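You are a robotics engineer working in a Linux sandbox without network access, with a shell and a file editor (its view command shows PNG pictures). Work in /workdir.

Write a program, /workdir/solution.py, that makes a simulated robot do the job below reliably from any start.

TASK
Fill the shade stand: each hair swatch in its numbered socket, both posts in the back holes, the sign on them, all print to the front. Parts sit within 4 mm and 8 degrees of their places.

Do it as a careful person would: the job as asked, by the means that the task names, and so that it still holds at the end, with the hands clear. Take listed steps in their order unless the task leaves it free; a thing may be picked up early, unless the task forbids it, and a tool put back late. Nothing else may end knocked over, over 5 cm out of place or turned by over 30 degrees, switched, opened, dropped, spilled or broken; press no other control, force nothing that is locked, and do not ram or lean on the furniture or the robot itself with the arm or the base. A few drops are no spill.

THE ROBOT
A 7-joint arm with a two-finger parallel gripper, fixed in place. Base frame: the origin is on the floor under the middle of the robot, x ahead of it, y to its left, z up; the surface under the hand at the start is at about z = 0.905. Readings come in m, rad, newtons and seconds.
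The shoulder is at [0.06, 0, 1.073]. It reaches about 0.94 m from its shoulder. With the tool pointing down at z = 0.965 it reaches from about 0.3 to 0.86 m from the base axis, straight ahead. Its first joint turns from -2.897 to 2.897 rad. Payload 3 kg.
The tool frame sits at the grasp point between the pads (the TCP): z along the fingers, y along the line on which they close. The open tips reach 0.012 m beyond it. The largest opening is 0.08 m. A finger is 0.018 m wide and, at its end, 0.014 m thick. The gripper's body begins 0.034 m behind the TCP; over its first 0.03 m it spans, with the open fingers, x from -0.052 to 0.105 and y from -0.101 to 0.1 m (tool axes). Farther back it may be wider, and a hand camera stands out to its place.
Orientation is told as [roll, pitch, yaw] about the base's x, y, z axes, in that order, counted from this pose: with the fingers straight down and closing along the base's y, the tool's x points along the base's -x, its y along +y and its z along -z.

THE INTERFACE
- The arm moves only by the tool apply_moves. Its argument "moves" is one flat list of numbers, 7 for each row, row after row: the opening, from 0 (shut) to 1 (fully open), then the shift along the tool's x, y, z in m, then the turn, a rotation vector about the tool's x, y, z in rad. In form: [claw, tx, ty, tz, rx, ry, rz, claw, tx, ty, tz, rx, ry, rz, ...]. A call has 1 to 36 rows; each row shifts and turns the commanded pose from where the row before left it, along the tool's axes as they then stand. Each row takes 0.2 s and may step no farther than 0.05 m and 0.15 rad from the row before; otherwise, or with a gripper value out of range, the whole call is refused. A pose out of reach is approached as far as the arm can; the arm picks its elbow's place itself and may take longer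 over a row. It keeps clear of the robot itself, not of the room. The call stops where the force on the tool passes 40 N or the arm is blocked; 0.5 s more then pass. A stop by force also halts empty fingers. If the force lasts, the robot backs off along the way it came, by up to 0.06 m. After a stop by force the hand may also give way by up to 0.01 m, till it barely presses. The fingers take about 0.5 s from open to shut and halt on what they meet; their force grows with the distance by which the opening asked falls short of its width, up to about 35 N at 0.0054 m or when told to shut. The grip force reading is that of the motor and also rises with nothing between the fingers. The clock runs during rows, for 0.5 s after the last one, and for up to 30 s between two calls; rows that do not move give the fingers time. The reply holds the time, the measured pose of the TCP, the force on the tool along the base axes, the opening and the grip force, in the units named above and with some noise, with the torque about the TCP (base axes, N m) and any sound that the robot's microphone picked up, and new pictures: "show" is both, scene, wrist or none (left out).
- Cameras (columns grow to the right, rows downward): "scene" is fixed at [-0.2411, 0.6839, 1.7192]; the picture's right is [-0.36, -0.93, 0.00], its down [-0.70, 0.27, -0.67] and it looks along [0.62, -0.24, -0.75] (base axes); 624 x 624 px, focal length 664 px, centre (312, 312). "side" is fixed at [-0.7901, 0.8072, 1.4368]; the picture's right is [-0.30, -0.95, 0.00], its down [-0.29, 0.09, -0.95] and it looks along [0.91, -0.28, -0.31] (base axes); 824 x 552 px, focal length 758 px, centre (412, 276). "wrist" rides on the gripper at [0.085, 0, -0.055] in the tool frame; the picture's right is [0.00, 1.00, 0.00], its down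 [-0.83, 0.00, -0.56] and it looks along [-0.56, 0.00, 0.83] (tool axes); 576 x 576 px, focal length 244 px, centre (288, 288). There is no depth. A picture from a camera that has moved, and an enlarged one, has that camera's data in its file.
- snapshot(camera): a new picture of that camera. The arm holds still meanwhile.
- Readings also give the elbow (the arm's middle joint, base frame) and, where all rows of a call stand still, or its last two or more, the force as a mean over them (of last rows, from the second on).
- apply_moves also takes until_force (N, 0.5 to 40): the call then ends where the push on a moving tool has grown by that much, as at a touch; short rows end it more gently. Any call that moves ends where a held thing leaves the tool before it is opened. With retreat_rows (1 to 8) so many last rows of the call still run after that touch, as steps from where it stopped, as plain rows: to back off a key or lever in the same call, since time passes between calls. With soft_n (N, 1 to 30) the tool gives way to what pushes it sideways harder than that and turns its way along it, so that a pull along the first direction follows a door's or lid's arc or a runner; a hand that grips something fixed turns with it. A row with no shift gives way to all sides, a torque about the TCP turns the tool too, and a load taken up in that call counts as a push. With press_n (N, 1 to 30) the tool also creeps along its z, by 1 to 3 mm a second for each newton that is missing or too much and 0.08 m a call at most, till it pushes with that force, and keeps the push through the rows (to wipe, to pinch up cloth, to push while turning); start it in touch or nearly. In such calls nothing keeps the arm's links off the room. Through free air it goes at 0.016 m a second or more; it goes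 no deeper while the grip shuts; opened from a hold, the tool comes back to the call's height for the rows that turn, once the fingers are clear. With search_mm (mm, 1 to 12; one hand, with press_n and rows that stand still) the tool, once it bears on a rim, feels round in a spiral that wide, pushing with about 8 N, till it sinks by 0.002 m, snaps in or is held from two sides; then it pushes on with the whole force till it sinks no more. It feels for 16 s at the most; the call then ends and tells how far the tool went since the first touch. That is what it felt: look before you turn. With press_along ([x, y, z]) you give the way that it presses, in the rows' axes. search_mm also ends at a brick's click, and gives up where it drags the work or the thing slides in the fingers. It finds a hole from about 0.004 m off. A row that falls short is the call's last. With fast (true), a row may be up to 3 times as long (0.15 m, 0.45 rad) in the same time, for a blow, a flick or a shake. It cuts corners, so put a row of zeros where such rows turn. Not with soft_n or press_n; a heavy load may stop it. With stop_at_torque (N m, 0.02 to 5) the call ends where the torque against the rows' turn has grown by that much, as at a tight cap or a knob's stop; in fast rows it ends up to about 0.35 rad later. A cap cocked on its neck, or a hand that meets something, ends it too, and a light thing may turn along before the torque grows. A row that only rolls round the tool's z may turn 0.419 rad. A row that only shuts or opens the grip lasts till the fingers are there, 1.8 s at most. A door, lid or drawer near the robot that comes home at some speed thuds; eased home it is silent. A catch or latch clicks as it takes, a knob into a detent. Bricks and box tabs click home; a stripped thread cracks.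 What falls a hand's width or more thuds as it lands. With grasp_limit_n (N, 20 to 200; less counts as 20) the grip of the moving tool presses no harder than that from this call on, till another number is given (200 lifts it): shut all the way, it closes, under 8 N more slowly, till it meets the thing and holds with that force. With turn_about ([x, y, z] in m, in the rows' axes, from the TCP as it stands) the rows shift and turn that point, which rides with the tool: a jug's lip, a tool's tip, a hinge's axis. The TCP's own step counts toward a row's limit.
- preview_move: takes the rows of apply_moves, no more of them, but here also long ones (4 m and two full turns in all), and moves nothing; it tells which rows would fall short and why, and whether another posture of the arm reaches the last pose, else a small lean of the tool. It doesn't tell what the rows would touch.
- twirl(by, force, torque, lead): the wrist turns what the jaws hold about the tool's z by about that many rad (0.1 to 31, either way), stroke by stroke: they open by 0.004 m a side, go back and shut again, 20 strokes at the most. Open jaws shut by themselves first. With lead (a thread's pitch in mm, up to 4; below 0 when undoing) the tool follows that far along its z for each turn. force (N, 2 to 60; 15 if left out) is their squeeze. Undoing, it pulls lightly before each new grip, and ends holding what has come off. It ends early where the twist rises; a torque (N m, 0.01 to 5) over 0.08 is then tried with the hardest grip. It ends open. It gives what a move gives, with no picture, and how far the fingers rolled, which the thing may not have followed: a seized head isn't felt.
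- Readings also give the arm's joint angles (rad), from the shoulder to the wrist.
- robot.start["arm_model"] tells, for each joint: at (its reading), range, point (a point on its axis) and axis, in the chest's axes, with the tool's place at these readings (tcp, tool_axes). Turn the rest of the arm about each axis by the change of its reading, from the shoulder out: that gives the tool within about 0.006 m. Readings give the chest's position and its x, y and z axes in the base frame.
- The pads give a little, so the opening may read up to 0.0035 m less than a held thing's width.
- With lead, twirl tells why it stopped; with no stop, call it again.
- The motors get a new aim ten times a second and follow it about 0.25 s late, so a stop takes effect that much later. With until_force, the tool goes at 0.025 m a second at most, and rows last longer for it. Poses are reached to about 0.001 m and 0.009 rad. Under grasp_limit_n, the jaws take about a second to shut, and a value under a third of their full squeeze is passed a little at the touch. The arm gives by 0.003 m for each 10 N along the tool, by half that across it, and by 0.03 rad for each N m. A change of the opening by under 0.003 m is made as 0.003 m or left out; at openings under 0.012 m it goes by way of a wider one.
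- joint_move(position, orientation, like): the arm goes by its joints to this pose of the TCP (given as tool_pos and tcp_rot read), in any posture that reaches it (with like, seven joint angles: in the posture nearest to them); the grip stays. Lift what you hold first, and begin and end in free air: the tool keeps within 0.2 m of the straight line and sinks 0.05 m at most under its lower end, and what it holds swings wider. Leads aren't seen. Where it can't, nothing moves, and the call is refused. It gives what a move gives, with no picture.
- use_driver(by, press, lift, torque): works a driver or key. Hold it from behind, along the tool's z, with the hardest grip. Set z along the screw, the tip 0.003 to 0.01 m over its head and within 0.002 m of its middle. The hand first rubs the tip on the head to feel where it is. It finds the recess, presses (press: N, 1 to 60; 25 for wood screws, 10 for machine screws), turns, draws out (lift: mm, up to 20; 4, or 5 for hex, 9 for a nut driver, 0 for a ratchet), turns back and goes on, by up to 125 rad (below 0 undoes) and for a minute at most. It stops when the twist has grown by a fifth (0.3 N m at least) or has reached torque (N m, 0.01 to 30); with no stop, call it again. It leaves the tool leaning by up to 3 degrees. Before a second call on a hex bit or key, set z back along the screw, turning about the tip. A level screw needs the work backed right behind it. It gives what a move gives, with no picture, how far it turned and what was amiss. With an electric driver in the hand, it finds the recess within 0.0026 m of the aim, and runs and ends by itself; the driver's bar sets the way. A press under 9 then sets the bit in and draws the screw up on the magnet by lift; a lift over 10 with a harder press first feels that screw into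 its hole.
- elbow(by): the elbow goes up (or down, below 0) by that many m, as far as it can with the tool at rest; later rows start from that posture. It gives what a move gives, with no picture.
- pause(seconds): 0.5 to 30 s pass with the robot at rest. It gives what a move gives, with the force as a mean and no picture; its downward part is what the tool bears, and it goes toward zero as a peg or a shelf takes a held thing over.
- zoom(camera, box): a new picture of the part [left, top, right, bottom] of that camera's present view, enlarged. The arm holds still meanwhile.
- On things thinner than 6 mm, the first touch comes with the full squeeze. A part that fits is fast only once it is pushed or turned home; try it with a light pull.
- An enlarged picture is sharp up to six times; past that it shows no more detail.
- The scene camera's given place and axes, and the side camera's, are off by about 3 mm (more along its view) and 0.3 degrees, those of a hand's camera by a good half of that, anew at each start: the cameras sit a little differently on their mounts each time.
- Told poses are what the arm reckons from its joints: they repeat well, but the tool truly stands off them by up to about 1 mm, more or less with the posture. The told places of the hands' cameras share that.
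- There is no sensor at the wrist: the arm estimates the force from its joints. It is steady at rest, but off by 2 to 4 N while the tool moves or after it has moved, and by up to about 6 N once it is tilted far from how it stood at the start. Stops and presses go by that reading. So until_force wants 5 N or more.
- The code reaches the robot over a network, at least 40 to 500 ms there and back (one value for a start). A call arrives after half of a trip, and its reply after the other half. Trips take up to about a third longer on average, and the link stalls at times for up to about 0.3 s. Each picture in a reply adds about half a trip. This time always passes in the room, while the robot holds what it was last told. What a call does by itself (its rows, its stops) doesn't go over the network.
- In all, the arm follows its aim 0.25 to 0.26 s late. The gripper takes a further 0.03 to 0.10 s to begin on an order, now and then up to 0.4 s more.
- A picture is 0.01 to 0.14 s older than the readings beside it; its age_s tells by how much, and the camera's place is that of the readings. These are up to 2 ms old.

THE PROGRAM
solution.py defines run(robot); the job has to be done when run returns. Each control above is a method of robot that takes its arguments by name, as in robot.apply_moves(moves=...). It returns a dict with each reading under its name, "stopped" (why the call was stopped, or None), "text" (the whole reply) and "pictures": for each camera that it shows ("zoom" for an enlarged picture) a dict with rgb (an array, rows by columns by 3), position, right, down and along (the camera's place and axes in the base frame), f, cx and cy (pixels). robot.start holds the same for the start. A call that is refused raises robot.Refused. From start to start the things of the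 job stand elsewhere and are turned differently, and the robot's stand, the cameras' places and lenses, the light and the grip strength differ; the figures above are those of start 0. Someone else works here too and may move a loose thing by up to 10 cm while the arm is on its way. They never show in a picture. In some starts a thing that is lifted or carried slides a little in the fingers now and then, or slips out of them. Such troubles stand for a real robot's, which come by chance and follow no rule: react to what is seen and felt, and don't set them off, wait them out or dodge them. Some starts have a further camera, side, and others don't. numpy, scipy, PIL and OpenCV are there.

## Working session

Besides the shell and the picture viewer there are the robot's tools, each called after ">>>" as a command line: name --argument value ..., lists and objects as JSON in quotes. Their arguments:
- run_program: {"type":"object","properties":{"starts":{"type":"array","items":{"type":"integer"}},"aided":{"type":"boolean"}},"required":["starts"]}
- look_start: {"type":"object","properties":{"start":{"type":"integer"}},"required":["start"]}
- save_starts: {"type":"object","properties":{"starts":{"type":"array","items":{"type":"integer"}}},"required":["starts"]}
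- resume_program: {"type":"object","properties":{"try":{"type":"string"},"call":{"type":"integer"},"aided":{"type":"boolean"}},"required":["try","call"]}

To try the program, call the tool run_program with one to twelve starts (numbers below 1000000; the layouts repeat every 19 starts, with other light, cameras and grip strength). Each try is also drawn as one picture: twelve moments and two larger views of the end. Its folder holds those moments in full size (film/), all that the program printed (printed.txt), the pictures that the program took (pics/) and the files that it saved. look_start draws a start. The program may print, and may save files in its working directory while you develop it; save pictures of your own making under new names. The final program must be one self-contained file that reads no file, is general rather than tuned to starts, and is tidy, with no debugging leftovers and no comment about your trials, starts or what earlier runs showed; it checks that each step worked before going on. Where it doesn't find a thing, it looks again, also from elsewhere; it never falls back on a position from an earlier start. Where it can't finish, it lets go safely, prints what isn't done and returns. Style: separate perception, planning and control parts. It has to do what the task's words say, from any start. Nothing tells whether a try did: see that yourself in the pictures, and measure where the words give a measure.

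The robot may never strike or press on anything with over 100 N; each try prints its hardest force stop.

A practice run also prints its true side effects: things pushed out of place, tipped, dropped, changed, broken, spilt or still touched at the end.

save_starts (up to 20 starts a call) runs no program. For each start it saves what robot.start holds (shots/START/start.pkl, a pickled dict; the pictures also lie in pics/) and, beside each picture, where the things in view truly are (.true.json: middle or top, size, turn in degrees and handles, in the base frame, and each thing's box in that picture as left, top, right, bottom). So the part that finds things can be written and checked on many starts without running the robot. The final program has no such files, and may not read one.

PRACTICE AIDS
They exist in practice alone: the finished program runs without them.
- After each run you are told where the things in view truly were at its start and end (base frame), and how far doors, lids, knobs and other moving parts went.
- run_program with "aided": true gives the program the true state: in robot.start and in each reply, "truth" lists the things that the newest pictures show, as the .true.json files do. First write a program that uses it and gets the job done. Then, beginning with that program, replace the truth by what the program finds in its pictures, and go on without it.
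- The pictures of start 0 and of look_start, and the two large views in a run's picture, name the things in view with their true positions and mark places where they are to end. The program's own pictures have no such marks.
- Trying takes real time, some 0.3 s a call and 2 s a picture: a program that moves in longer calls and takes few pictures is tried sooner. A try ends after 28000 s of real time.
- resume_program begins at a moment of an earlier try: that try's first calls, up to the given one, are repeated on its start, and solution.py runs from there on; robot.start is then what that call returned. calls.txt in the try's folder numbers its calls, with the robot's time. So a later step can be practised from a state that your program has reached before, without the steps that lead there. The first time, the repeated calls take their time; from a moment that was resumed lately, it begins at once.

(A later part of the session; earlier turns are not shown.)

```bash
cd /workdir; sed -n 1,620p solution.py
```

```text
"""Fill the shade stand: twelve hair swatches, two posts and the sign.

The file has four parts: geometry (the shapes of the things), perception (pictures to
poses), planning (grips and paths that touch nothing) and control (the arm and the job).
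Poses are 4 x 4 matrices in the base frame, lengths are in metres unless marked MM.
"""
import collections
import contextlib
import copy
import functools
import itertools

import cv2
import numpy as np
from scipy.ndimage import gaussian_filter, gaussian_filter1d
from scipy.optimize import least_squares, linear_sum_assignment
from scipy.spatial.transform import Rotation

# ======================================================================================
# Geometry
# ======================================================================================

MM = 0.001
DEG = np.pi / 180
X, Y, Z = np.eye(3)
TABLE_Z = 0.905


def pose(shift=(0, 0, 0), turn=(0, 0, 0)):
    """The pose with this origin and this rotation vector."""
    out = np.eye(4)
    out[:3, :3] = Rotation.from_rotvec(np.array(turn, float)).as_matrix()
    out[:3, 3] = shift
    return out


def poses(shifts, turns):
    out = np.tile(np.eye(4), (len(shifts), 1, 1))
    out[:, :3, :3] = Rotation.from_rotvec(turns).as_matrix()
    out[:, :3, 3] = shifts
    return out


def frame(x, y, z, origin):
    out = np.eye(4)
    out[:3] = np.column_stack([x, y, z, origin])
    return out


def moved(start, shift):
    """The same pose, shifted along the base axes."""
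    out = start.copy()
    out[..., :3, 3] += shift
    return out


def raised(start, height):
    return moved(start, height * Z)


def inverse(transform):
    return np.linalg.inv(transform)


def apply(transform, points):
    """Points (..., 3) carried by one pose, or points (m, 3) by a stack of n poses."""
    if transform.ndim == 2:
        return np.asarray(points) @ transform[:3, :3].T + transform[:3, 3]
    return points @ transform[:, :3, :3].transpose(0, 2, 1) + transform[:, None, :3, 3]


def turn_of(transform):
    return Rotation.from_matrix(transform[:3, :3]).as_rotvec()


def gap(first, second):
    """Distance and angle between two poses."""
    step = inverse(first) @ second
    return np.linalg.norm(step[:3, 3]), np.linalg.norm(turn_of(step))


def near(first, second, distance, angle):
    return all(np.less(gap(first, second), (distance, angle)))


def yaw_of(transform):
    return np.arctan2(transform[1, 0], transform[0, 0])


def unit(vectors):
    return vectors / np.maximum(np.linalg.norm(vectors, axis=-1, keepdims=True), 1e-12)


def wrapped(angle):
    return (angle + np.pi) % (2 * np.pi) - np.pi


class Box:
    """A block of a shape, given by its spans in millimetres."""

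    def __init__(self, xs, ys, zs, tone=None, radius=0.0, sharp=True):
        self.low, self.high = np.array([xs, ys, zs], float).T * MM
        self.tone, self.radius, self.sharp = tone, radius * MM, sharp
        self.centre, self.half = (self.low + self.high) / 2, (self.high - self.low) / 2

    def distance(self, points):
        """Signed distance of the points from the block."""
        over = np.abs(points - self.centre) - self.half
        return np.linalg.norm(np.maximum(over, 0), axis=-1) + np.minimum(over.max(-1), 0)

    def entry(self, starts, ends, margin=0.0):
        """At which share of their length the segments enter the block, grown by the margin; 1 if never."""
        run = ends - starts
        run = np.where(np.abs(run) < 1e-9, 1e-9, run)
        first = (self.low - margin - starts) / run
        second = (self.high + margin - starts) / run
        enter = np.clip(np.minimum(first, second).max(-1), 0, 1)
        return np.where(enter < np.maximum(first, second).min(-1), enter, 1)

    def crossed(self, starts, ends, margin=0.0):
        return self.entry(starts, ends, margin) < 1

    def surface(self, pitch):
        """Points that cover the faces, edges and corners."""
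        ticks = [np.linspace(a, b, int(np.ceil((b - a) / pitch)) + 1)
                 for a, b in zip(self.low, self.high)]
        grid = np.stack(np.meshgrid(*ticks), -1).reshape(-1, 3)
        return grid[self.distance(grid) > -1e-6]


class Shape:
    """Blocks, and labels printed on their fronts, with the edges cut into short pieces.

    Each piece lies between two faces with the normals `first` and `second`; for a label,
    `first` is the normal of its face and `second` points away from the label.
    """

    def __init__(self, boxes, labels=(), piece=10.0):
        self.boxes, self.labels = list(boxes), list(labels)
        self.corners = np.concatenate([box.surface(1.0) for box in self.boxes])
        self.centre = (self.corners.min(0) + self.corners.max(0)) / 2
        rows = []
        for box in self.boxes + self.labels:
            printed = box in self.labels
            for along, (one, two) in enumerate(((1, 2), (0, 2), (1, 0))):
                length = 2 * (box.half[along] - max(box.radius, 1.2 * MM))
                if length <= 0:
                    continue
                count = max(1, round(length / (piece * MM)))
                for sign_one, sign_two in itertools.product((-1,) if printed else (-1, 1), (-1, 1)):
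                    first, second = sign_one * np.eye(3)[one], sign_two * np.eye(3)[two]
                    middle = box.centre + (first + second) * (box.half - box.radius)
                    half = np.eye(3)[along] * length / count / 2
                    rows += [(middle + half * (2 * i + 1 - count), half, first, second,
                              box.radius, printed, box.sharp, box.tone or "") for i in range(count)]
        rows = [row for row in rows if row[5] or self.distance(
            row[0] + (row[2] + row[3]) * (row[4] + 0.3 * MM)) > 0]
        (self.middle, self.half, self.first, self.second,
         self.radius, self.printed, self.sharp, self.tone) = map(np.array, zip(*rows))

    def distance(self, points):
        return np.min([box.distance(points) for box in self.boxes], 0)

    def surface(self, pitch):
        return np.concatenate([box.surface(pitch) for box in self.boxes])

    def outline(self, eyes):
        """For eyes (n, 3): which pieces show as an outline, where, and their outward ways."""
        sight = unit(eyes[:, None] - self.middle)
        first, second = (sight * self.first).sum(-1), (sight * self.second).sum(-1)
        shown = np.where(self.printed, first > 0.12, first * second < 0)
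        outward = unit(np.cross(self.half, sight))
        away = self.second + self.first * ~self.printed[:, None]
        outward *= np.sign((outward * away).sum(-1, keepdims=True))
        return shown, self.middle + outward * self.radius[:, None], outward


class Solid:
    """Placed shapes as one set of blocks, for measuring clearances."""

    def __init__(self, things):
        placed = [(box, where) for shape, where in things for box in shape.boxes]
        self.centres = np.array([apply(where, box.centre) for box, where in placed])
        self.axes = np.array([where[:3, :3].T for _, where in placed])
        self.halves = np.array([box.half for box, _ in placed])
        self.spans = (np.abs(self.axes) * self.halves[..., None]).sum(1)

    def clearance(self, other, moves=np.eye(4), far=0.03):
        """The least gap to the other solid, up to `far` and below zero where they overlap.

        This solid is first carried by the pose `moves`; a stack of poses gives one gap for each.
        """
        stack = moves.reshape(-1, 4, 4)
        centres, axes = apply(stack, self.centres), self.axes @ stack[:, None, :3, :3].swapaxes(2, 3)
        spans = (np.abs(axes) * self.halves[..., None]).sum(2)
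        close = np.all([np.abs(centres[..., k, None] - other.centres[:, k]) - spans[..., k, None]
                        - other.spans[:, k] < far for k in range(3)], 0)
        move, mine, theirs = np.nonzero(close)
        first, second = axes[move, mine], other.axes[theirs]
        crossed = np.cross(first[:, :, None], second[:, None]).reshape(-1, 9, 3)
        usable = np.linalg.norm(crossed, axis=-1, keepdims=True) > 1e-3
        ways = np.concatenate([first, second, np.where(usable, unit(crossed), Z)], 1)
        gaps = np.abs(ways @ (centres[move, mine] - other.centres[theirs])[..., None])
        for own, halves in ((first, self.halves[mine]), (second, other.halves[theirs])):
            gaps -= np.abs(ways @ own.swapaxes(1, 2)) @ halves[..., None]
        least = np.full(len(stack), far)
        np.minimum.at(least, move, gaps.max(1)[:, 0])
        return least.reshape(moves.shape[:-2])


class Kind:
    """What all parts of one sort have in common; millimetres and degrees.

    depth: how far it goes into or onto its seat; heights: where it may be gripped, best first;
    turns: the hand's headings for that; tips: how far the closing fingers may tip it; eye: from
    where to look at it; face: where its print is; alike: moves that leave it the same.
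    """

    def __init__(self, name, shape, depth, heights, turns, eye, tips=(0,), face=None, alike=(np.eye(4),)):
        self.name, self.shape, self.eye, self.face, self.alike = name, shape, eye, face, alike
        self.depth, self.heights = depth * MM, np.array(heights) * MM
        self.turns, self.tips = np.array(turns) * DEG, np.array(tips) * DEG

    def width_at(self, height, across):
        return max(2 * box.half @ across for box in self.shape.boxes if box.low[2] <= height <= box.high[2])


def hand_shape(opening):
    """The hand in the tool frame, with its fingers this far apart."""
    return hand_in_millimetres(round(opening / MM))


@functools.cache
def hand_in_millimetres(opening):
    half = opening / 2
    boxes = [Box((-21, 21), (-103, 103), (-120, -36)), Box((-53, -29), (-18, 18), (-88, -49)),
             Box((76, 111), (-13, 13), (-88, -52)), Box((20, 85), (-7, 7), (-105, -72)),
             Box((-46, 46), (-92, 106), (-260, -112))]
    for side in (-1, 1):
        boxes += [Box((-9, 9), sorted((side * half, side * (half + 17))), (-10, 10.5)),
                  Box((-11, 11), sorted((side * (half + 8), side * (half + 27))), (-36, -10))]
    return Shape(boxes, piece=1000)


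# Every thing has x to its right, y to its back and z up, with its print facing -y.
COLUMNS = (np.arange(6) - 2.5) * 46
STAND = Shape(
    [Box((-143, 143), (-59, -11), (0, 30), "dark"), Box((-143, 143), (-11, 59), (0, 60), "dark")],
    [Box((x - 19.3, x + 19.3), (-11.6, -11.6), (35, 57.7), "white") for x in COLUMNS], piece=16)
HOLDER = Shape([Box((-88, 88), (-66, -23), (0, 22), "wood"), Box((-88, 88), (23, 66), (0, 22), "wood"),
                Box((-88, 88), (-23, 23), (0, 4), "wood")], piece=16)
# In the frame where the stand is first found: the counter, and the room that is left to the salon's things behind it.
ROOM = Shape([Box((-900, 900), (-260, 600), (-100, 0)), Box((-900, 900), (175, 600), (0, 100)),
              Box((-900, 900), (290, 600), (0, 400))], piece=1000)
COUNTER = Shape(ROOM.boxes[:1], piece=1000)
FREE_STRIP = Box((-540, 540), (-172, 95), (-10, 100))
UNSEEN = Shape([Box((-900, 900), (-260, 600), (0, 135))], piece=1000)

SWATCH = Kind(
    "swatch",
    Shape([Box((-7, 7), (-3.5, 3.5), (0, 18), "white", 1.0), Box((-13, 13), (-8, 8), (16, 36), "white", 1.5),
           Box((-12.5, 12.5), (-6, 6), (36, 82), "hair", sharp=False)], piece=2.6),
    depth=16, heights=(63, 70, 76, 52, 31), turns=(180, 0, 90, 270), eye=(25, -60, 200),
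    face=Box((-11, 11), (-8, -8), (18.8, 35)))
POST = Kind(
    "post", Shape([Box((-6, 6), (-6, 6), (0, 125), "gold", 0.7)], piece=8),
    depth=24, heights=(103, 111, 95, 80, 62), turns=(180,), eye=(70, -70, 235),
    alike=[pose(turn=quarter * 90 * DEG * Z) @ flip
           for flip in (np.eye(4), pose(125 * MM * Z, np.pi * X)) for quarter in range(4)])
SIGN = Kind(
    "sign", Shape([Box((-125, 125), (-11, 11), (0, 50), "dark")], piece=10),
    depth=20, heights=(25, 31, 37, 42), turns=(180, 0), eye=(0, 0, 265),
    tips=(0, 8, -8, 16, -16, 22, -22, 28, -28, 34, -34),
    face=Box((-100, 100), (-11, -11), (8, 42)))

# Where the feet of the parts go, in the frames of the stand and of a holder.
SOCKETS = np.array([(x, y, z) for y, z in ((-35, 14), (12.1, 44)) for x in COLUMNS]) * MM
NUMERALS = np.array([(x, y, z) for y, z in ((-50.5, 30), (-2.8, 60)) for x in COLUMNS]) * MM
POST_HOLES = np.array([(-100, 47.1, 36), (100, 47.1, 36)]) * MM
SIGN_SEAT = np.array([0, 47.1, 141]) * MM
SLOTS = np.array([(x, y, 5.5) for y in (-45, 45) for x in (-66, -22, 22, 66)]) * MM
SLOT_DEPTH, RIDGE_Z = 16.5 * MM, 22 * MM
SEATS_FOR = {SWATCH: SOCKETS, POST: POST_HOLES, SIGN: []}
SLOTS_FOR = {SWATCH: SLOTS[[0, 1, 2, 3, 5, 6]], POST: SLOTS[[4, 7]],
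             SIGN: [(0, y * MM, RIDGE_Z) for y in (-45, 45)]}
LEANS = np.array([pose(turn=(x * DEG, y * DEG, 0)) for x in (0, 3.5, -3.5) for y in (0, 3.5, -3.5)])  # in a loose slot
# Where a part can lie on a holder, across both ridges or along one: y of its middle (mm), and its heading.
RESTS = [(0, 0), (0, 180), (-45, 90), (-45, 270), (45, 90), (45, 270)]


class Part:
    """A thing to be placed: where it is believed to be (None if unknown), and its seat on the stand."""

    def __init__(self, kind, where):
        self.kind, self.shape, self.name = kind, kind.shape, kind.name
        self.pose, self.last_seen = where, where
        self.seat = None
        self.prints = []
        self.colours = None
        self.tries, self.failed_takes = 0, []
        self.makes_way_for = None

    @property
    def is_upright(self):
        return bool(self.pose[2, 2] > np.cos(12 * DEG))

    @contextlib.contextmanager
    def imagined_at(self, where):
        here, self.pose = self.pose, where
        try:
            yield
        finally:
            self.pose = here


class Scene:
    """What is known of the things on the counter."""

    def __init__(self):
        self.stand = self.counter = None
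        self.holders, self.parts = [], []
        self.surveyed = False

    def of_kind(self, *kinds):
        return [part for part in self.parts if part.kind in kinds]

    def fixtures(self):
        return [(STAND, self.stand)] + [(HOLDER, holder) for holder in self.holders]

    def loose_things(self, but=None):
        return [(part.shape, part.pose) for part in self.parts if part is not but and part.pose is not None]

    def things(self, but=None):
        return self.fixtures() + self.loose_things(but)

    def solid(self, but=None):
        room = [ROOM] if self.surveyed else [ROOM, UNSEEN]
        return Solid([(shape, self.counter) for shape in room] + self.things(but))

    def has_room_for(self, shape, where, but=None):
        return Solid([(shape, where)]).clearance(Solid(self.things(but))) > -4 * MM

    def beyond_free_strip(self, part, wheres):
        """For a stack of poses: how far the part would stick out toward the counter's edge or the salon's things."""
        stack = inverse(self.counter) @ wheres.reshape(-1, 4, 4)
        return FREE_STRIP.distance(apply(stack, part.shape.corners)).max(1).reshape(wheres.shape[:-2])

    def is_home(self, part):
        middle = pose(part.shape.centre)
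        return part.pose is not None and any(
            near(part.pose @ same @ middle, self.stand @ pose(part.seat) @ middle, 3 * MM, 6 * DEG)
            for same in part.kind.alike)

    def fixture_under(self, part, where):
        """The shape and pose of the stand or holder that the part is in or on, in that pose; else None."""
        middle = apply(where, part.shape.centre)
        return next(((shape, place) for shape, place in self.fixtures()
                     if all(abs(apply(inverse(place), middle)[:2]) < shape.corners.max(0)[:2])), (None, None))


# ======================================================================================
# Perception
# ======================================================================================

EDGE_CONTRAST = {"dark": (-1 / 3, -1 / 3, -1 / 3), "white": (0, 0.3, 0.7), "wood": (1, 0, -1)}


class Camera:
    """What is learnt about one camera: how it sits on its mount, and its colour cast."""

    def __init__(self):
        self.offset = np.eye(4)
        self.white = None


class View:
    """One picture, with the place of its camera and the things that may hide others in it."""

    def __init__(self, picture, camera, hand=None):
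        self.rgb = np.asarray(picture["rgb"], np.float32)
        self.f, self.middle = picture["f"], np.array([picture["cx"], picture["cy"]])
        self.size = np.array(self.rgb.shape[1::-1])
        axes = np.column_stack([picture[key] for key in ("right", "down", "along")])
        self.told = frame(*Rotation.from_matrix(axes).as_matrix().T, picture["position"])
        self.camera, self.hand = camera, hand
        self.maps = {}

    @property
    def pose(self):
        return self.told @ self.camera.offset

    @property
    def eye(self):
        return self.pose[:3, 3]

    def from_elsewhere(self, told):
        other = copy.copy(self)
        other.told = told
        return other

    def project(self, points):
        where = self.pose
        local = (points - where[:3, 3]) @ where[:3, :3]
        return self.middle + self.f * local[..., :2] / np.maximum(local[..., 2:], 1e-3)

    def contains(self, pixels, margin=0.0):
        return ((pixels > margin) & (pixels < self.size - margin)).all(-1)

    def hidden(self, points, blockers=()):
        """Which points lie behind the hand or behind one of the placed shapes."""
        out = np.zeros(points.shape[:-1], bool)
        for shape, where in ([self.hand] if self.hand else []) + list(blockers):
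            back = inverse(where)
            starts, eye = apply(back, points), apply(back, self.eye)
            for box in shape.boxes:
                if box.distance(eye) > 4 * MM:
                    out |= box.crossed(starts, eye, 0.5 * MM)
        return out

    def blended(self, points, tones, blockers):
        """Which points have, right behind them, another thing of their own material."""
        out = np.zeros(len(points), bool)
        beyond = points + unit(points - self.eye) * 0.3
        for shape, where in blockers:
            alike = [box for box in shape.boxes + shape.labels if box.tone in tones]
            for box in alike:
                back = inverse(where)
                out |= (tones == box.tone) & box.crossed(apply(back, points), apply(back, beyond), 0.5 * MM)
        return out


def sample(image, pixels):
    """The image's values at these pixel places (..., 2)."""
    flat = pixels.reshape(-1, 2).astype(np.float32) - 0.5
    flat = np.concatenate([flat, np.zeros((-len(flat) % 1000, 2), np.float32)]).reshape(-1, 1000, 2)
    values = cv2.remap(image, flat, None, cv2.INTER_LINEAR, borderMode=cv2.BORDER_REPLICATE)
    count = pixels.size // 2
    return values.reshape(-1, *image.shape[2:])[:count].reshape(pixels.shape[:-1] + image.shape[2:])


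class Edges:
    """The pieces of a shape's outline that a view should show, and where it does show them."""

    def __init__(self, view, shape, where, reach, blockers=()):
        self.view = view
        eye = apply(inverse(where), view.eye)
        shown, points, outward = (part[0] for part in shape.outline(eye[None]))
        shown = shown & shape.sharp
        for end in (-1, 0, 1):
            beside = points + end * shape.half + outward * 1.0 * MM
            beyond = beside + unit(beside - eye) * 0.3
            for box in shape.boxes:
                shown &= ~box.crossed(beside + unit(eye - beside) * 0.5 * MM, eye, -0.2 * MM)
                shown &= ~box.crossed(beside, beyond, -0.2 * MM) | (shape.tone != box.tone)
            world = apply(where, beside)
            shown &= view.contains(view.project(world), 3) & ~view.hidden(world, blockers)
            shown &= ~view.blended(world, shape.tone, blockers)
        self.points, self.outward = points[shown], outward[shown]
        self.expected = int(shown.sum())
        self.pixels, self.normals = np.zeros((2, self.expected, 2))
        self.scale, self.weights = np.ones(self.expected), np.zeros(self.expected)
        if self.expected:
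            self.measure(where, shape.half[shown], outward[shown], shape.tone[shown], reach)

    def measure(self, where, half, outward, tones, reach):
        """Looks across each piece for the strongest nearby edge, and weighs it by its contrast."""
        view = self.view
        world = apply(where, self.points)
        centre = view.project(world)
        along = view.project(apply(where, self.points + half)) - centre
        normals = unit(along[:, ::-1] * (1, -1))
        out = view.project(apply(where, self.points + outward * MM)) - centre
        normals *= np.sign((normals * out).sum(-1, keepdims=True))
        self.scale = view.f / ((world - view.eye) @ view.pose[:3, 2])
        limit = np.maximum(reach * self.scale, 1.5)
        steps = np.arange(-np.ceil(limit.max()) - 5, np.ceil(limit.max()) + 5.1, 0.5)
        spread = np.linspace(-1, 1, 13)
        pixels = (centre[:, None, None] + steps[:, None, None] * normals[:, None, None]
                  + spread[:, None] * along[:, None, None])
        profile = sample(view.rgb, pixels).mean(2)
        blur = 2 * np.clip(np.median(limit) / 8, 0.9, 2.0)
        fall = -gaussian_filter1d(profile, blur, axis=1, order=1) * blur * 2.5
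        strength = np.linalg.norm(fall, axis=-1) / np.sqrt(3)
        for tone, mix in EDGE_CONTRAST.items():
            strength[tones == tone] = fall[tones == tone] @ mix
        peak = (strength >= np.roll(strength, 1, 1)) & (strength > np.roll(strength, -1, 1))
        nearness = np.clip(1 - 0.6 * (steps / limit[:, None]) ** 2, 0, 1)
        rank = np.sqrt(np.maximum(strength, 0)) * nearness * peak * (np.abs(steps) <= limit[:, None])
        best = np.clip(rank.argmax(1), 1, len(steps) - 2)
        rows = np.arange(len(best))
        before, top, after = (strength[rows, best + k] for k in (-1, 0, 1))
        offset = steps[best] + 0.25 * (after - before) / np.maximum(2 * top - before - after, 1e-6)
        floor = 1.5 + 0.025 * profile[rows, best].mean(-1)
        self.weights = np.clip((top / floor - 1) / 5, 0, 1) * (rank[rows, best] > 0)
        self.weights *= np.clip(np.linalg.norm(along, axis=1) / 6, 0.3, 1)
        self.pixels = centre + np.where(self.weights > 0, offset, 0)[:, None] * normals
        self.normals = normals

    def misfit(self, where):
        """How far each piece lies from its edge in the picture, in metres at the thing."""
        error = self.view.project(apply(where, self.points)) - self.pixels
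        return (error * self.normals).sum(-1) / self.scale

    def residuals(self, where, reach):
        """Misfits in units of their noise, levelled off for pieces that found a wrong edge."""
        noise = np.hypot(0.35 / self.scale, 0.1 * MM)
        knee = np.maximum(1.5 * noise, reach / 4)
        ratio = self.misfit(where) / knee
        share = min(1, 12 / max(self.expected, 1))  # the pieces of one view have errors in common
        return np.sign(ratio) * np.sqrt(share * self.weights * np.log1p(ratio ** 2)) * knee / noise

    def matched(self, where):
        """Which pieces have found a clear edge right where they should."""
        close = np.abs(self.misfit(where)) < np.hypot(0.8 / self.scale, 0.35 * MM)
        return close & (self.weights > 0.1)


class Match(collections.namedtuple("Match", "pose share weakest pieces")):
    """A pose, with the share of its outline that the pictures show: in all, and in its least shown direction.

    `pieces` counts what they should show.
    """

    @property
    def is_good(self):
        return self.share > 0.47 and self.weakest > 0.33


def merit(match):
    return match.share + match.weakest


def match_of(edge_sets, where):
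    ways = np.concatenate([edges.outward for edges in edge_sets])
    found = ways[np.concatenate([edges.matched(where) for edges in edge_sets])]
    slack = 0.3 * np.eye(3)
    shares = np.linalg.eigvals(np.linalg.solve(ways.T @ ways + slack, found.T @ found + slack))
    return Match(where, len(found) / max(len(ways), 10), min(shares.real.min(), len(found) / 10), len(ways))


def fit(shape, start, views, spread, reaches, blockers=(), about=None):
    """Fits the shape's outline to the views; returns the match.

    `spread` tells how far the pose may differ from `start` (mm and degrees, in the frame
    `about`), `reaches` how far from the outline each round looks for edges (mm).
    """
    about = start @ pose(shape.centre) if about is None else about
    spread = np.array(spread) * np.repeat([MM, DEG], 3)
    free, local = spread > 0, inverse(about) @ start

    def place(values):
        step = np.zeros(6)
        step[free] = values * spread[free]
        return about @ pose(step[:3], step[3:]) @ local

    def residuals(values):
        where = place(values)
        return np.concatenate([edges.residuals(where, reach) for edges in edge_sets] + [values])

    values = np.zeros(free.sum())
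    for reach in np.array(reaches) * MM:
        edge_sets = [Edges(view, shape, place(values), reach, blockers) for view in views]
        values = least_squares(residuals, values, max_nfev=15).x
    edge_sets = [Edges(view, shape, place(values), 1.5 * MM, blockers) for view in views]
    return match_of(edge_sets, place(values))


def fit_standing(shape, guess, views, load=()):
    """The best match of a shape that stands on the counter near the guess; `load` rides on it, in its frame."""
    def attempt(start, doubt):
        riders = [(other, start @ where) for other, where in load]
        return fit(shape, start, views, (doubt, doubt, 0, 0, 0, doubt / 2), (1 + doubt, 1 + doubt / 2, 2, 1), riders)

    shifts = [(x, 0, 0) for x in range(-36, 37, 12)] + [(0, -14, 0), (0, 14, 0)]
    best = max((attempt(guess @ pose(np.array(shift) * MM), 10) for shift in shifts), key=merit)
    return attempt(best.pose, 2)


def fit_freely(shape, guesses, views, blockers):
    """The best match near any of the rough guesses, with fresh starts around the best so far."""
    random, core = np.random.default_rng(0), pose(shape.boxes[len(shape.boxes) // 2].centre)

    def attempt(start, reaches):
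        return fit(shape, start, views, (4, 4, 4, 6, 6, 12), reaches, blockers, about=start @ core)

    best = max((attempt(guess, (5, 3, 2, 1)) for guess in guesses), key=merit)
    for _ in range(30):
        if best.weakest < 0.8:
            step = pose(random.normal(size=3) * 1.8 * MM, random.normal(size=3) * (3, 3, 12) * DEG)
            best = max(best, attempt(best.pose @ core @ step @ inverse(core), (2.5, 1.5, 1)), key=merit)
    return best


def calibrate(camera, views, stand):
    """Finds how the camera sits on its mount, together with the stand's pose, from its outline.

    In the match, `weakest` is also no more than the share in the view that agrees least.
    """
    spread = np.array([4, 4, 6, 6, 6, 6, 20, 20, 1, 50]) * MM

    def place(values):
        step = values * spread
        camera.offset = pose(step[:3], step[3:6])
        return stand @ pose(step[6:9], step[9] * Z)

    def residuals(values):
        where = place(values)
        return np.concatenate([edges.residuals(where, reach) for edges in edge_sets] + [values])

    values = np.zeros(10)
    for reach in np.array([10, 7, 4, 2, 1, 1]) * MM:
        where = place(values)
        edge_sets = [Edges(view, STAND, where, reach) for view in views]
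        values = least_squares(residuals, values, max_nfev=20).x
    where = place(values)
    match = match_of(edge_sets, where)
    return match._replace(weakest=min(match.weakest, *(match_of([edges], where).share for edges in edge_sets)))


FAR = 3.0
```

>>> run_program --starts '[31,32,33,34,35,36,37,45,38,39]'

```text
start 31: the program ran to its end; ended at 669 s after 477 calls; force stops 0; side effects: none; picture: runs/023_start31/film.png
truly, at the start (base frame, m): black hair swatch middle [0.529, 0.161, 0.952], turned -28.0 degrees; brown hair swatch middle [0.139, 0.591, 0.952], turned -34.0 degrees; red hair swatch middle [0.532, 0.261, 0.952], turned -28.0 degrees; orange hair swatch middle [0.153, 0.691, 0.952], turned -34.0 degrees; gold hair swatch middle [0.066, 0.64, 0.952], turned -34.0 degrees; cream hair swatch middle [0.49, 0.182, 0.952], turned -28.0 degrees; grey hair swatch middle [0.19, 0.666, 0.952], turned -34.0 degrees; pink hair swatch middle [0.568, 0.141, 0.952], turned -28.0 degrees; purple hair swatch middle [0.176, 0.567, 0.952], turned -34.0 degrees; blue hair swatch middle [0.451, 0.202, 0.952], turned -28.0 degrees; teal hair swatch middle [0.571, 0.241, 0.952], turned -28.0 degrees; green hair swatch middle [0.103, 0.616, 0.952], turned -34.0 degrees; gold sign post middle [0.116, 0.715, 0.972], turned -34.0 degrees; gold sign post middle [0.61, 0.221, 0.972], turned -28.0 degrees; black shade sign middle [0.315, 0.349, 0.93], turned -34.0 degrees; black shade stand middle [0.374, 0.445, 0.935], turned -45.0 degrees
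truly, at the end (base frame, m): black hair swatch middle [0.268, 0.502, 0.96], turned -45.0 degrees; brown hair swatch middle [0.3, 0.47, 0.96], turned -45.0 degrees; red hair swatch middle [0.333, 0.437, 0.96], turned -44.0 degrees; orange hair swatch middle [0.365, 0.404, 0.96], turned -45.0 degrees; gold hair swatch middle [0.398, 0.371, 0.96], turned -45.0 degrees; cream hair swatch middle [0.431, 0.339, 0.96], turned -45.0 degrees; grey hair swatch middle [0.301, 0.535, 0.99], turned -45.0 degrees; pink hair swatch middle [0.333, 0.503, 0.99], turned -45.0 degrees; purple hair swatch middle [0.366, 0.47, 0.99], turned -45.0 degrees; blue hair swatch middle [0.398, 0.437, 0.99], turned -45.0 degrees; teal hair swatch middle [0.431, 0.405, 0.99], turned -45.0 degrees; green hair swatch middle [0.463, 0.372, 0.99], turned -45.0 degrees; gold sign post middle [0.337, 0.549, 1.003], turned -45.0 degrees; gold sign post middle [0.478, 0.408, 1.003], turned -45.0 degrees; black shade sign middle [0.407, 0.478, 1.071], turned -45.0 degrees; black shade stand middle [0.374, 0.445, 0.935], turned -45.0 degrees
The stand is filled.

start 32: the program ran to its end; ended at 673 s after 485 calls; force stops 0; side effects: none; picture: runs/023_start32/film.png
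truly, at the start (base frame, m): black hair swatch middle [0.589, 0.218, 0.952], turned -49.0 degrees; brown hair swatch middle [0.151, 0.588, 0.952], turned -51.0 degrees; red hair swatch middle [0.627, 0.31, 0.952], turned -49.0 degrees; orange hair swatch middle [0.193, 0.678, 0.952], turned -51.0 degrees; gold hair swatch middle [0.095, 0.656, 0.952], turned -51.0 degrees; cream hair swatch middle [0.56, 0.251, 0.952], turned -49.0 degrees; grey hair swatch middle [0.221, 0.644, 0.952], turned -51.0 degrees; pink hair swatch middle [0.618, 0.185, 0.952], turned -49.0 degrees; purple hair swatch middle [0.178, 0.553, 0.952], turned -51.0 degrees; blue hair swatch middle [0.531, 0.284, 0.952], turned -49.0 degrees; teal hair swatch middle [0.656, 0.277, 0.952], turned -49.0 degrees; green hair swatch middle [0.123, 0.622, 0.952], turned -51.0 degrees; gold sign post middle [0.165, 0.713, 0.972], turned -51.0 degrees; gold sign post middle [0.685, 0.244, 0.972], turned -49.0 degrees; black shade sign middle [0.327, 0.362, 0.93], turned -45.0 degrees; black shade stand middle [0.409, 0.48, 0.935], turned -45.0 degrees
truly, at the end (base frame, m): black hair swatch middle [0.303, 0.537, 0.96], turned -45.0 degrees; brown hair swatch middle [0.335, 0.504, 0.96], turned -45.0 degrees; red hair swatch middle [0.369, 0.472, 0.96], turned -45.0 degrees; orange hair swatch middle [0.401, 0.44, 0.96], turned -45.0 degrees; gold hair swatch middle [0.433, 0.406, 0.96], turned -45.0 degrees; cream hair swatch middle [0.466, 0.374, 0.96], turned -45.0 degrees; grey hair swatch middle [0.336, 0.57, 0.99], turned -45.0 degrees; pink hair swatch middle [0.369, 0.538, 0.99], turned -45.0 degrees; purple hair swatch middle [0.401, 0.505, 0.99], turned -45.0 degrees; blue hair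 swatch middle [0.434, 0.472, 0.99], turned -45.0 degrees; teal hair swatch middle [0.467, 0.44, 0.99], turned -45.0 degrees; green hair swatch middle [0.499, 0.407, 0.99], turned -45.0 degrees; gold sign post middle [0.372, 0.584, 1.003], turned -45.0 degrees; gold sign post middle [0.514, 0.443, 1.003], turned 135.0 degrees; black shade sign middle [0.443, 0.513, 1.071], turned -45.0 degrees; black shade stand middle [0.409, 0.48, 0.935], turned -45.0 degrees
The stand is filled.

start 33: the program ran to its end; ended at 43 s after 66 calls; force stops 0; side effects: none; picture: runs/023_start33/film.png
truly, at the start (base frame, m): black hair swatch middle [0.613, 0.289, 0.952], turned -58.0 degrees; brown hair swatch middle [0.122, 0.695, 0.952], turned -58.0 degrees; red hair swatch middle [0.666, 0.374, 0.952], turned -58.0 degrees; orange hair swatch middle [0.175, 0.78, 0.952], turned -58.0 degrees; gold hair swatch middle [0.075, 0.77, 0.952], turned -58.0 degrees; cream hair swatch middle [0.59, 0.326, 0.952], turned -58.0 degrees; grey hair swatch middle [0.198, 0.743, 0.952], turned -58.0 degrees; pink hair swatch middle [0.636, 0.252, 0.952], turned -58.0 degrees; purple hair swatch middle [0.145, 0.658, 0.952], turned -58.0 degrees; blue hair swatch middle [0.566, 0.364, 0.952], turned -58.0 degrees; teal hair swatch middle [0.689, 0.337, 0.952], turned -58.0 degrees; green hair swatch middle [0.098, 0.733, 0.952], turned -58.0 degrees; gold sign post middle [0.152, 0.817, 0.972], turned -58.0 degrees; gold sign post middle [0.713, 0.299, 0.972], turned -58.0 degrees; black shade sign middle [0.33, 0.473, 0.93], turned -35.0 degrees; wooden swatch holder middle [0.64, 0.332, 0.916], turned -58.0 degrees
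truly, at the end (base frame, m): black hair swatch middle [0.613, 0.289, 0.952], turned -58.0 degrees; brown hair swatch middle [0.122, 0.695, 0.952], turned -58.0 degrees; red hair swatch middle [0.666, 0.374, 0.952], turned -58.0 degrees; orange hair swatch middle [0.175, 0.78, 0.952], turned -58.0 degrees; gold hair swatch middle [0.075, 0.77, 0.952], turned -58.0 degrees; cream hair swatch middle [0.59, 0.326, 0.952], turned -58.0 degrees; grey hair swatch middle [0.198, 0.743, 0.952], turned -58.0 degrees; pink hair swatch middle [0.636, 0.252, 0.952], turned -58.0 degrees; purple hair swatch middle [0.145, 0.658, 0.952], turned -58.0 degrees; blue hair swatch middle [0.566, 0.364, 0.952], turned -58.0 degrees; teal hair swatch middle [0.689, 0.337, 0.952], turned -58.0 degrees; green hair swatch middle [0.098, 0.733, 0.952], turned -58.0 degrees; gold sign post middle [0.152, 0.817, 0.972], turned -58.0 degrees; gold sign post middle [0.713, 0.299, 0.972], turned -58.0 degrees; black shade sign middle [0.33, 0.473, 0.93], turned -35.0 degrees; black shade stand middle [0.409, 0.551, 0.935], turned -45.0 degrees
Stopped: the stand was not found.
Not done: 12 x swatch not found; 2 x post not found; 1 x sign not found.

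start 34: the program ran to its end; ended at 732 s after 487 calls; force stops 0; side effects: none; picture: runs/023_start34/film.png
truly, at the start (base frame, m): black hair swatch middle [0.583, 0.305, 0.952], turned -37.0 degrees; brown hair swatch middle [0.167, 0.68, 0.952], turned -23.0 degrees; red hair swatch middle [0.602, 0.403, 0.952], turned -37.0 degrees; orange hair swatch middle [0.161, 0.78, 0.952], turned -23.0 degrees; gold hair swatch middle [0.086, 0.713, 0.952], turned -23.0 degrees; cream hair swatch middle [0.548, 0.331, 0.952], turned -37.0 degrees; grey hair swatch middle [0.202, 0.763, 0.952], turned -23.0 degrees; pink hair swatch middle [0.618, 0.278, 0.952], turned -37.0 degrees; purple hair swatch middle [0.208, 0.663, 0.952], turned -23.0 degrees; blue hair swatch middle [0.513, 0.358, 0.952], turned -37.0 degrees; teal hair swatch middle [0.637, 0.377, 0.952], turned -37.0 degrees; green hair swatch middle [0.126, 0.696, 0.952], turned -23.0 degrees; gold sign post middle [0.12, 0.796, 0.972], turned -23.0 degrees; gold sign post middle [0.672, 0.35, 0.972], turned -37.0 degrees; black shade sign middle [0.301, 0.467, 0.93], turned -48.0 degrees
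truly, at the end (base frame, m): black hair swatch middle [0.303, 0.608, 0.96], turned -45.0 degrees; brown hair swatch middle [0.336, 0.575, 0.96], turned -45.0 degrees; red hair swatch middle [0.369, 0.543, 0.96], turned -45.0 degrees; orange hair swatch middle [0.401, 0.51, 0.96], turned -46.0 degrees; gold hair swatch middle [0.433, 0.478, 0.96], turned -45.0 degrees; cream hair swatch middle [0.466, 0.445, 0.96], turned -45.0 degrees; grey hair swatch middle [0.337, 0.641, 0.99], turned -45.0 degrees; pink hair swatch middle [0.369, 0.608, 0.99], turned -45.0 degrees; purple hair swatch middle [0.402, 0.576, 0.99], turned -45.0 degrees; blue hair swatch middle [0.434, 0.543, 0.99], turned -45.0 degrees; teal hair swatch middle [0.467, 0.511, 0.99], turned -45.0 degrees; green hair swatch middle [0.5, 0.478, 0.99], turned -45.0 degrees; gold sign post middle [0.372, 0.655, 1.003], turned 135.0 degrees; gold sign post middle [0.514, 0.513, 1.003], turned 135.0 degrees; black shade sign middle [0.443, 0.584, 1.071], turned -45.0 degrees
The stand is filled.

start 35: the program ran to its end; ended at 703 s after 498 calls; force stops 0; side effects: none; picture: runs/023_start35/film.png
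truly, at the start (base frame, m): black hair swatch middle [0.543, 0.155, 0.952], turned -34.0 degrees; brown hair swatch middle [0.122, 0.541, 0.952], turned -55.0 degrees; red hair swatch middle [0.556, 0.254, 0.952], turned -34.0 degrees; orange hair swatch middle [0.17, 0.629, 0.952], turned -55.0 degrees; gold hair swatch middle [0.071, 0.613, 0.952], turned -55.0 degrees; cream hair swatch middle [0.506, 0.179, 0.952], turned -34.0 degrees; grey hair swatch middle [0.195, 0.593, 0.952], turned -55.0 degrees; pink hair swatch middle [0.579, 0.13, 0.952], turned -34.0 degrees; purple hair swatch middle [0.147, 0.505, 0.952], turned -55.0 degrees; blue hair swatch middle [0.469, 0.204, 0.952], turned -34.0 degrees; teal hair swatch middle [0.593, 0.229, 0.952], turned -34.0 degrees; green hair swatch middle [0.096, 0.577, 0.952], turned -55.0 degrees; gold sign post middle [0.144, 0.665, 0.972], turned -55.0 degrees; gold sign post middle [0.629, 0.205, 0.972], turned -34.0 degrees; black shade sign middle [0.271, 0.282, 0.93], turned -43.0 degrees; wooden swatch holder middle [0.146, 0.585, 0.916], turned -55.0 degrees
truly, at the end (base frame, m): black hair swatch middle [0.232, 0.466, 0.96], turned -45.0 degrees; brown hair swatch middle [0.265, 0.433, 0.96], turned -45.0 degrees; red hair swatch middle [0.297, 0.401, 0.96], turned -45.0 degrees; orange hair swatch middle [0.33, 0.368, 0.96], turned -45.0 degrees; gold hair swatch middle [0.362, 0.336, 0.96], turned -45.0 degrees; cream hair swatch middle [0.395, 0.303, 0.96], turned -45.0 degrees; grey hair swatch middle [0.265, 0.499, 0.99], turned -45.0 degrees; pink hair swatch middle [0.298, 0.467, 0.99], turned -45.0 degrees; purple hair swatch middle [0.33, 0.434, 0.99], turned -45.0 degrees; blue hair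 swatch middle [0.363, 0.402, 0.99], turned -45.0 degrees; teal hair swatch middle [0.395, 0.37, 0.99], turned -45.0 degrees; green hair swatch middle [0.429, 0.337, 0.99], turned -45.0 degrees; gold sign post middle [0.301, 0.514, 1.003], turned -45.0 degrees; gold sign post middle [0.442, 0.372, 1.003], turned 135.0 degrees; black shade sign middle [0.371, 0.444, 1.071], turned -45.0 degrees; wooden swatch holder middle [0.146, 0.585, 0.916], turned -55.0 degrees
truly, parts that move: first purple clip jaw turns from 0 (shut) to 28 (open) degrees: -0 at the start, -0 to -0 on the way, -0 at the end
The stand is filled.

start 36: the program ran to its end; ended at 672 s after 492 calls; force stops 0; side effects: none; picture: runs/023_start36/film.png
truly, at the start (base frame, m): black hair swatch middle [0.666, 0.18, 0.952], turned -44.0 degrees; brown hair swatch middle [0.174, 0.581, 0.952], turned -56.0 degrees; red hair swatch middle [0.697, 0.275, 0.952], turned -44.0 degrees; orange hair swatch middle [0.224, 0.667, 0.952], turned -56.0 degrees; gold hair swatch middle [0.125, 0.654, 0.952], turned -56.0 degrees; cream hair swatch middle [0.634, 0.211, 0.952], turned -44.0 degrees; grey hair swatch middle [0.249, 0.631, 0.952], turned -56.0 degrees; pink hair swatch middle [0.697, 0.149, 0.952], turned -44.0 degrees; purple hair swatch middle [0.199, 0.544, 0.952], turned -56.0 degrees; blue hair swatch middle [0.602, 0.241, 0.952], turned -44.0 degrees; teal hair swatch middle [0.728, 0.245, 0.952], turned -44.0 degrees; green hair swatch middle [0.15, 0.617, 0.952], turned -56.0 degrees; gold sign post middle [0.2, 0.704, 0.972], turned -56.0 degrees; gold sign post middle [0.76, 0.214, 0.972], turned -44.0 degrees; black shade sign middle [0.396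, 0.317, 0.93], turned -34.0 degrees; wooden swatch holder middle [0.681, 0.228, 0.916], turned -44.0 degrees
truly, at the end (base frame, m): black hair swatch middle [0.338, 0.502, 0.96], turned -45.0 degrees; brown hair swatch middle [0.371, 0.47, 0.96], turned -45.0 degrees; red hair swatch middle [0.404, 0.437, 0.96], turned -45.0 degrees; orange hair swatch middle [0.436, 0.404, 0.96], turned -45.0 degrees; gold hair swatch middle [0.469, 0.372, 0.96], turned -45.0 degrees; cream hair swatch middle [0.501, 0.34, 0.96], turned -45.0 degrees; grey hair swatch middle [0.372, 0.535, 0.99], turned -45.0 degrees; pink hair swatch middle [0.404, 0.503, 0.99], turned -45.0 degrees; purple hair swatch middle [0.437, 0.47, 0.99], turned -45.0 degrees; blue hair swatch middle [0.469, 0.438, 0.99], turned -45.0 degrees; teal hair swatch middle [0.502, 0.405, 0.99], turned -45.0 degrees; green hair swatch middle [0.534, 0.373, 0.99], turned -45.0 degrees; gold sign post middle [0.407, 0.549, 1.003], turned -45.0 degrees; gold sign post middle [0.549, 0.408, 1.003], turned 134.0 degrees; black shade sign middle [0.478, 0.479, 1.071], turned -45.0 degrees; wooden swatch holder middle [0.681, 0.228, 0.916], turned -44.0 degrees
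The stand is filled.

start 37: the program ran to its end; ended at 880 s after 551 calls; force stops 0; side effects: none; picture: runs/023_start37/film.png
truly, at the start (base frame, m): black hair swatch middle [0.638, 0.081, 0.952], turned -37.0 degrees; brown hair swatch middle [0.178, 0.524, 0.952], turned -54.0 degrees; red hair swatch middle [0.656, 0.179, 0.952], turned -37.0 degrees; orange hair swatch middle [0.226, 0.613, 0.952], turned -54.0 degrees; gold hair swatch middle [0.127, 0.596, 0.952], turned -54.0 degrees; cream hair swatch middle [0.602, 0.107, 0.952], turned -37.0 degrees; grey hair swatch middle [0.251, 0.577, 0.952], turned -54.0 degrees; pink hair swatch middle [0.673, 0.054, 0.952], turned -37.0 degrees; purple hair swatch middle [0.204, 0.489, 0.952], turned -54.0 degrees; blue hair swatch middle [0.567, 0.133, 0.952], turned -37.0 degrees; teal hair swatch middle [0.692, 0.153, 0.952], turned -37.0 degrees; green hair swatch middle [0.153, 0.56, 0.952], turned -54.0 degrees; gold sign post middle [0.2, 0.648, 0.972], turned -54.0 degrees; gold sign post middle [0.727, 0.126, 0.972], turned -37.0 degrees; black shade sign middle [0.397, 0.255, 0.93], turned -39.0 degrees; wooden swatch holder middle [0.647, 0.13, 0.916], turned -37.0 degrees
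truly, at the end (base frame, m): black hair swatch middle [0.339, 0.431, 0.96], turned -45.0 degrees; brown hair swatch middle [0.371, 0.398, 0.96], turned -45.0 degrees; red hair swatch middle [0.404, 0.366, 0.96], turned -45.0 degrees; orange hair swatch middle [0.436, 0.333, 0.96], turned -45.0 degrees; gold hair swatch middle [0.469, 0.301, 0.96], turned -45.0 degrees; cream hair swatch middle [0.501, 0.268, 0.96], turned -45.0 degrees; grey hair swatch middle [0.372, 0.464, 0.99], turned -45.0 degrees; pink hair swatch middle [0.404, 0.431, 0.99], turned -45.0 degrees; purple hair swatch middle [0.437, 0.399, 0.99], turned -45.0 degrees; blue hair swatch middle [0.469, 0.367, 0.99], turned -45.0 degrees; teal hair swatch middle [0.502, 0.334, 0.99], turned -45.0 degrees; green hair swatch middle [0.534, 0.301, 0.99], turned -45.0 degrees; gold sign post middle [0.407, 0.478, 1.003], turned -45.0 degrees; gold sign post middle [0.549, 0.337, 1.003], turned -45.0 degrees; black shade sign middle [0.478, 0.408, 1.071], turned -45.0 degrees; wooden swatch holder middle [0.647, 0.13, 0.916], turned -37.0 degrees
swatch 10: it slipped out of the fingers.
The stand is filled.

start 45: the program ran to its end; ended at 747 s after 482 calls; force stops 0; side effects: none; picture: runs/023_start45/film.png
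truly, at the start (base frame, m): black hair swatch middle [0.623, 0.141, 0.952], turned -37.0 degrees; brown hair swatch middle [0.247, 0.511, 0.952], turned -34.0 degrees; red hair swatch middle [0.642, 0.239, 0.952], turned -37.0 degrees; orange hair swatch middle [0.261, 0.61, 0.952], turned -34.0 degrees; gold hair swatch middle [0.174, 0.561, 0.952], turned -34.0 degrees; cream hair swatch middle [0.588, 0.167, 0.952], turned -37.0 degrees; grey hair swatch middle [0.298, 0.585, 0.952], turned -34.0 degrees; pink hair swatch middle [0.658, 0.114, 0.952], turned -37.0 degrees; purple hair swatch middle [0.283, 0.486, 0.952], turned -34.0 degrees; blue hair swatch middle [0.553, 0.194, 0.952], turned -37.0 degrees; teal hair swatch middle [0.677, 0.212, 0.952], turned -37.0 degrees; green hair swatch middle [0.211, 0.536, 0.952], turned -34.0 degrees; gold sign post middle [0.225, 0.635, 0.972], turned -34.0 degrees; gold sign post middle [0.712, 0.186, 0.972], turned -37.0 degrees; black shade sign middle [0.368, 0.335, 0.93], turned -42.0 degrees; wooden swatch holder middle [0.254, 0.561, 0.916], turned -34.0 degrees
truly, at the end (base frame, m): black hair swatch middle [0.374, 0.467, 0.96], turned -45.0 degrees; brown hair swatch middle [0.406, 0.434, 0.96], turned -45.0 degrees; red hair swatch middle [0.439, 0.401, 0.96], turned -45.0 degrees; orange hair swatch middle [0.472, 0.369, 0.96], turned -45.0 degrees; gold hair swatch middle [0.504, 0.336, 0.96], turned -45.0 degrees; cream hair swatch middle [0.537, 0.304, 0.96], turned -45.0 degrees; grey hair swatch middle [0.407, 0.499, 0.99], turned -45.0 degrees; pink hair swatch middle [0.439, 0.467, 0.99], turned -45.0 degrees; purple hair swatch middle [0.472, 0.435, 0.99], turned -45.0 degrees; blue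 hair swatch middle [0.505, 0.402, 0.99], turned -45.0 degrees; teal hair swatch middle [0.537, 0.37, 0.99], turned -45.0 degrees; green hair swatch middle [0.57, 0.337, 0.99], turned -45.0 degrees; gold sign post middle [0.443, 0.514, 1.003], turned -45.0 degrees; gold sign post middle [0.584, 0.372, 1.003], turned -45.0 degrees; black shade sign middle [0.514, 0.444, 1.071], turned -45.0 degrees; wooden swatch holder middle [0.255, 0.561, 0.916], turned -35.0 degrees
The stand is filled.

start 38: the program ran to its end; ended at 698 s after 496 calls; force stops 0; side effects: none; picture: runs/023_start38/film.png
truly, at the start (base frame, m): black hair swatch middle [0.605, 0.218, 0.952], turned -45.0 degrees; brown hair swatch middle [0.186, 0.662, 0.952], turned -31.0 degrees; red hair swatch middle [0.637, 0.313, 0.952], turned -45.0 degrees; orange hair swatch middle [0.194, 0.762, 0.952], turned -31.0 degrees; gold hair swatch middle [0.11, 0.707, 0.952], turned -31.0 degrees; cream hair swatch middle [0.574, 0.249, 0.952], turned -45.0 degrees; grey hair swatch middle [0.232, 0.74, 0.952], turned -31.0 degrees; pink hair swatch middle [0.636, 0.187, 0.952], turned -45.0 degrees; purple hair swatch middle [0.224, 0.64, 0.952], turned -31.0 degrees; blue hair swatch middle [0.542, 0.281, 0.952], turned -45.0 degrees; teal hair swatch middle [0.668, 0.282, 0.952], turned -45.0 degrees; green hair swatch middle [0.148, 0.685, 0.952], turned -31.0 degrees; gold sign post middle [0.156, 0.785, 0.972], turned -31.0 degrees; gold sign post middle [0.7, 0.251, 0.972], turned -45.0 degrees; black shade sign middle [0.319, 0.477, 0.93], turned -40.0 degrees
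truly, at the end (base frame, m): black hair swatch middle [0.339, 0.572, 0.96], turned -45.0 degrees; brown hair swatch middle [0.372, 0.54, 0.96], turned -45.0 degrees; red hair swatch middle [0.403, 0.508, 0.96], turned -44.0 degrees; orange hair swatch middle [0.437, 0.475, 0.96], turned -45.0 degrees; gold hair swatch middle [0.469, 0.443, 0.96], turned -45.0 degrees; cream hair swatch middle [0.501, 0.409, 0.96], turned -45.0 degrees; grey hair swatch middle [0.372, 0.605, 0.99], turned -45.0 degrees; pink hair swatch middle [0.404, 0.573, 0.99], turned -45.0 degrees; purple hair swatch middle [0.436, 0.541, 0.99], turned -45.0 degrees; blue hair swatch middle [0.469, 0.508, 0.99], turned -45.0 degrees; teal hair swatch middle [0.502, 0.475, 0.99], turned -45.0 degrees; green hair swatch middle [0.535, 0.443, 0.99], turned -45.0 degrees; gold sign post middle [0.407, 0.62, 1.003], turned 45.0 degrees; gold sign post middle [0.548, 0.478, 1.003], turned 135.0 degrees; black shade sign middle [0.478, 0.549, 1.071], turned -45.0 degrees
The stand is filled.

start 39: the program ran to its end; ended at 994 s after 604 calls; force stops 0; side effects: none; picture: runs/023_start39/film.png
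truly, at the start (base frame, m): black hair swatch middle [0.613, 0.081, 0.952], turned -61.0 degrees; brown hair swatch middle [0.174, 0.519, 0.952], turned -46.0 degrees; red hair swatch middle [0.67, 0.163, 0.952], turned -61.0 degrees; orange hair swatch middle [0.208, 0.613, 0.952], turned -46.0 degrees; gold hair swatch middle [0.113, 0.582, 0.952], turned -46.0 degrees; cream hair swatch middle [0.592, 0.12, 0.952], turned -61.0 degrees; grey hair swatch middle [0.239, 0.581, 0.952], turned -46.0 degrees; pink hair swatch middle [0.634, 0.043, 0.952], turned -61.0 degrees; purple hair swatch middle [0.205, 0.487, 0.952], turned -46.0 degrees; blue hair swatch middle [0.57, 0.158, 0.952], turned -61.0 degrees; teal hair swatch middle [0.692, 0.125, 0.952], turned -61.0 degrees; green hair swatch middle [0.143, 0.551, 0.952], turned -46.0 degrees; gold sign post middle [0.178, 0.645, 0.972], turned -46.0 degrees; gold sign post middle [0.713, 0.086, 0.972], turned -61.0 degrees; black shade sign middle [0.411, 0.259, 0.93], turned -38.0 degrees; black shade stand middle [0.445, 0.374, 0.935], turned -45.0 degrees
truly, at the end (base frame, m): black hair swatch middle [0.339, 0.431, 0.96], turned -46.0 degrees; brown hair swatch middle [0.371, 0.399, 0.96], turned -45.0 degrees; red hair swatch middle [0.404, 0.366, 0.96], turned -45.0 degrees; orange hair swatch middle [0.436, 0.334, 0.96], turned -45.0 degrees; gold hair swatch middle [0.469, 0.301, 0.96], turned -45.0 degrees; cream hair swatch middle [0.501, 0.268, 0.96], turned -45.0 degrees; grey hair swatch middle [0.372, 0.464, 0.99], turned -45.0 degrees; pink hair swatch middle [0.404, 0.432, 0.99], turned -45.0 degrees; purple hair swatch middle [0.437, 0.399, 0.99], turned -45.0 degrees; blue hair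 swatch middle [0.469, 0.367, 0.99], turned -45.0 degrees; teal hair swatch middle [0.502, 0.334, 0.99], turned -45.0 degrees; green hair swatch middle [0.534, 0.301, 0.99], turned -45.0 degrees; gold sign post middle [0.408, 0.478, 1.003], turned -45.0 degrees; gold sign post middle [0.549, 0.337, 1.003], turned -45.0 degrees; black shade sign middle [0.478, 0.406, 1.071], turned -45.0 degrees; black shade stand middle [0.445, 0.374, 0.935], turned -45.0 degrees
truly, parts that move: second purple clip jaw turns from 0 (shut) to 28 (open) degrees: -0 at the start, -0 to -0 on the way, -0 at the end
Not done: sign is not in its place.
```

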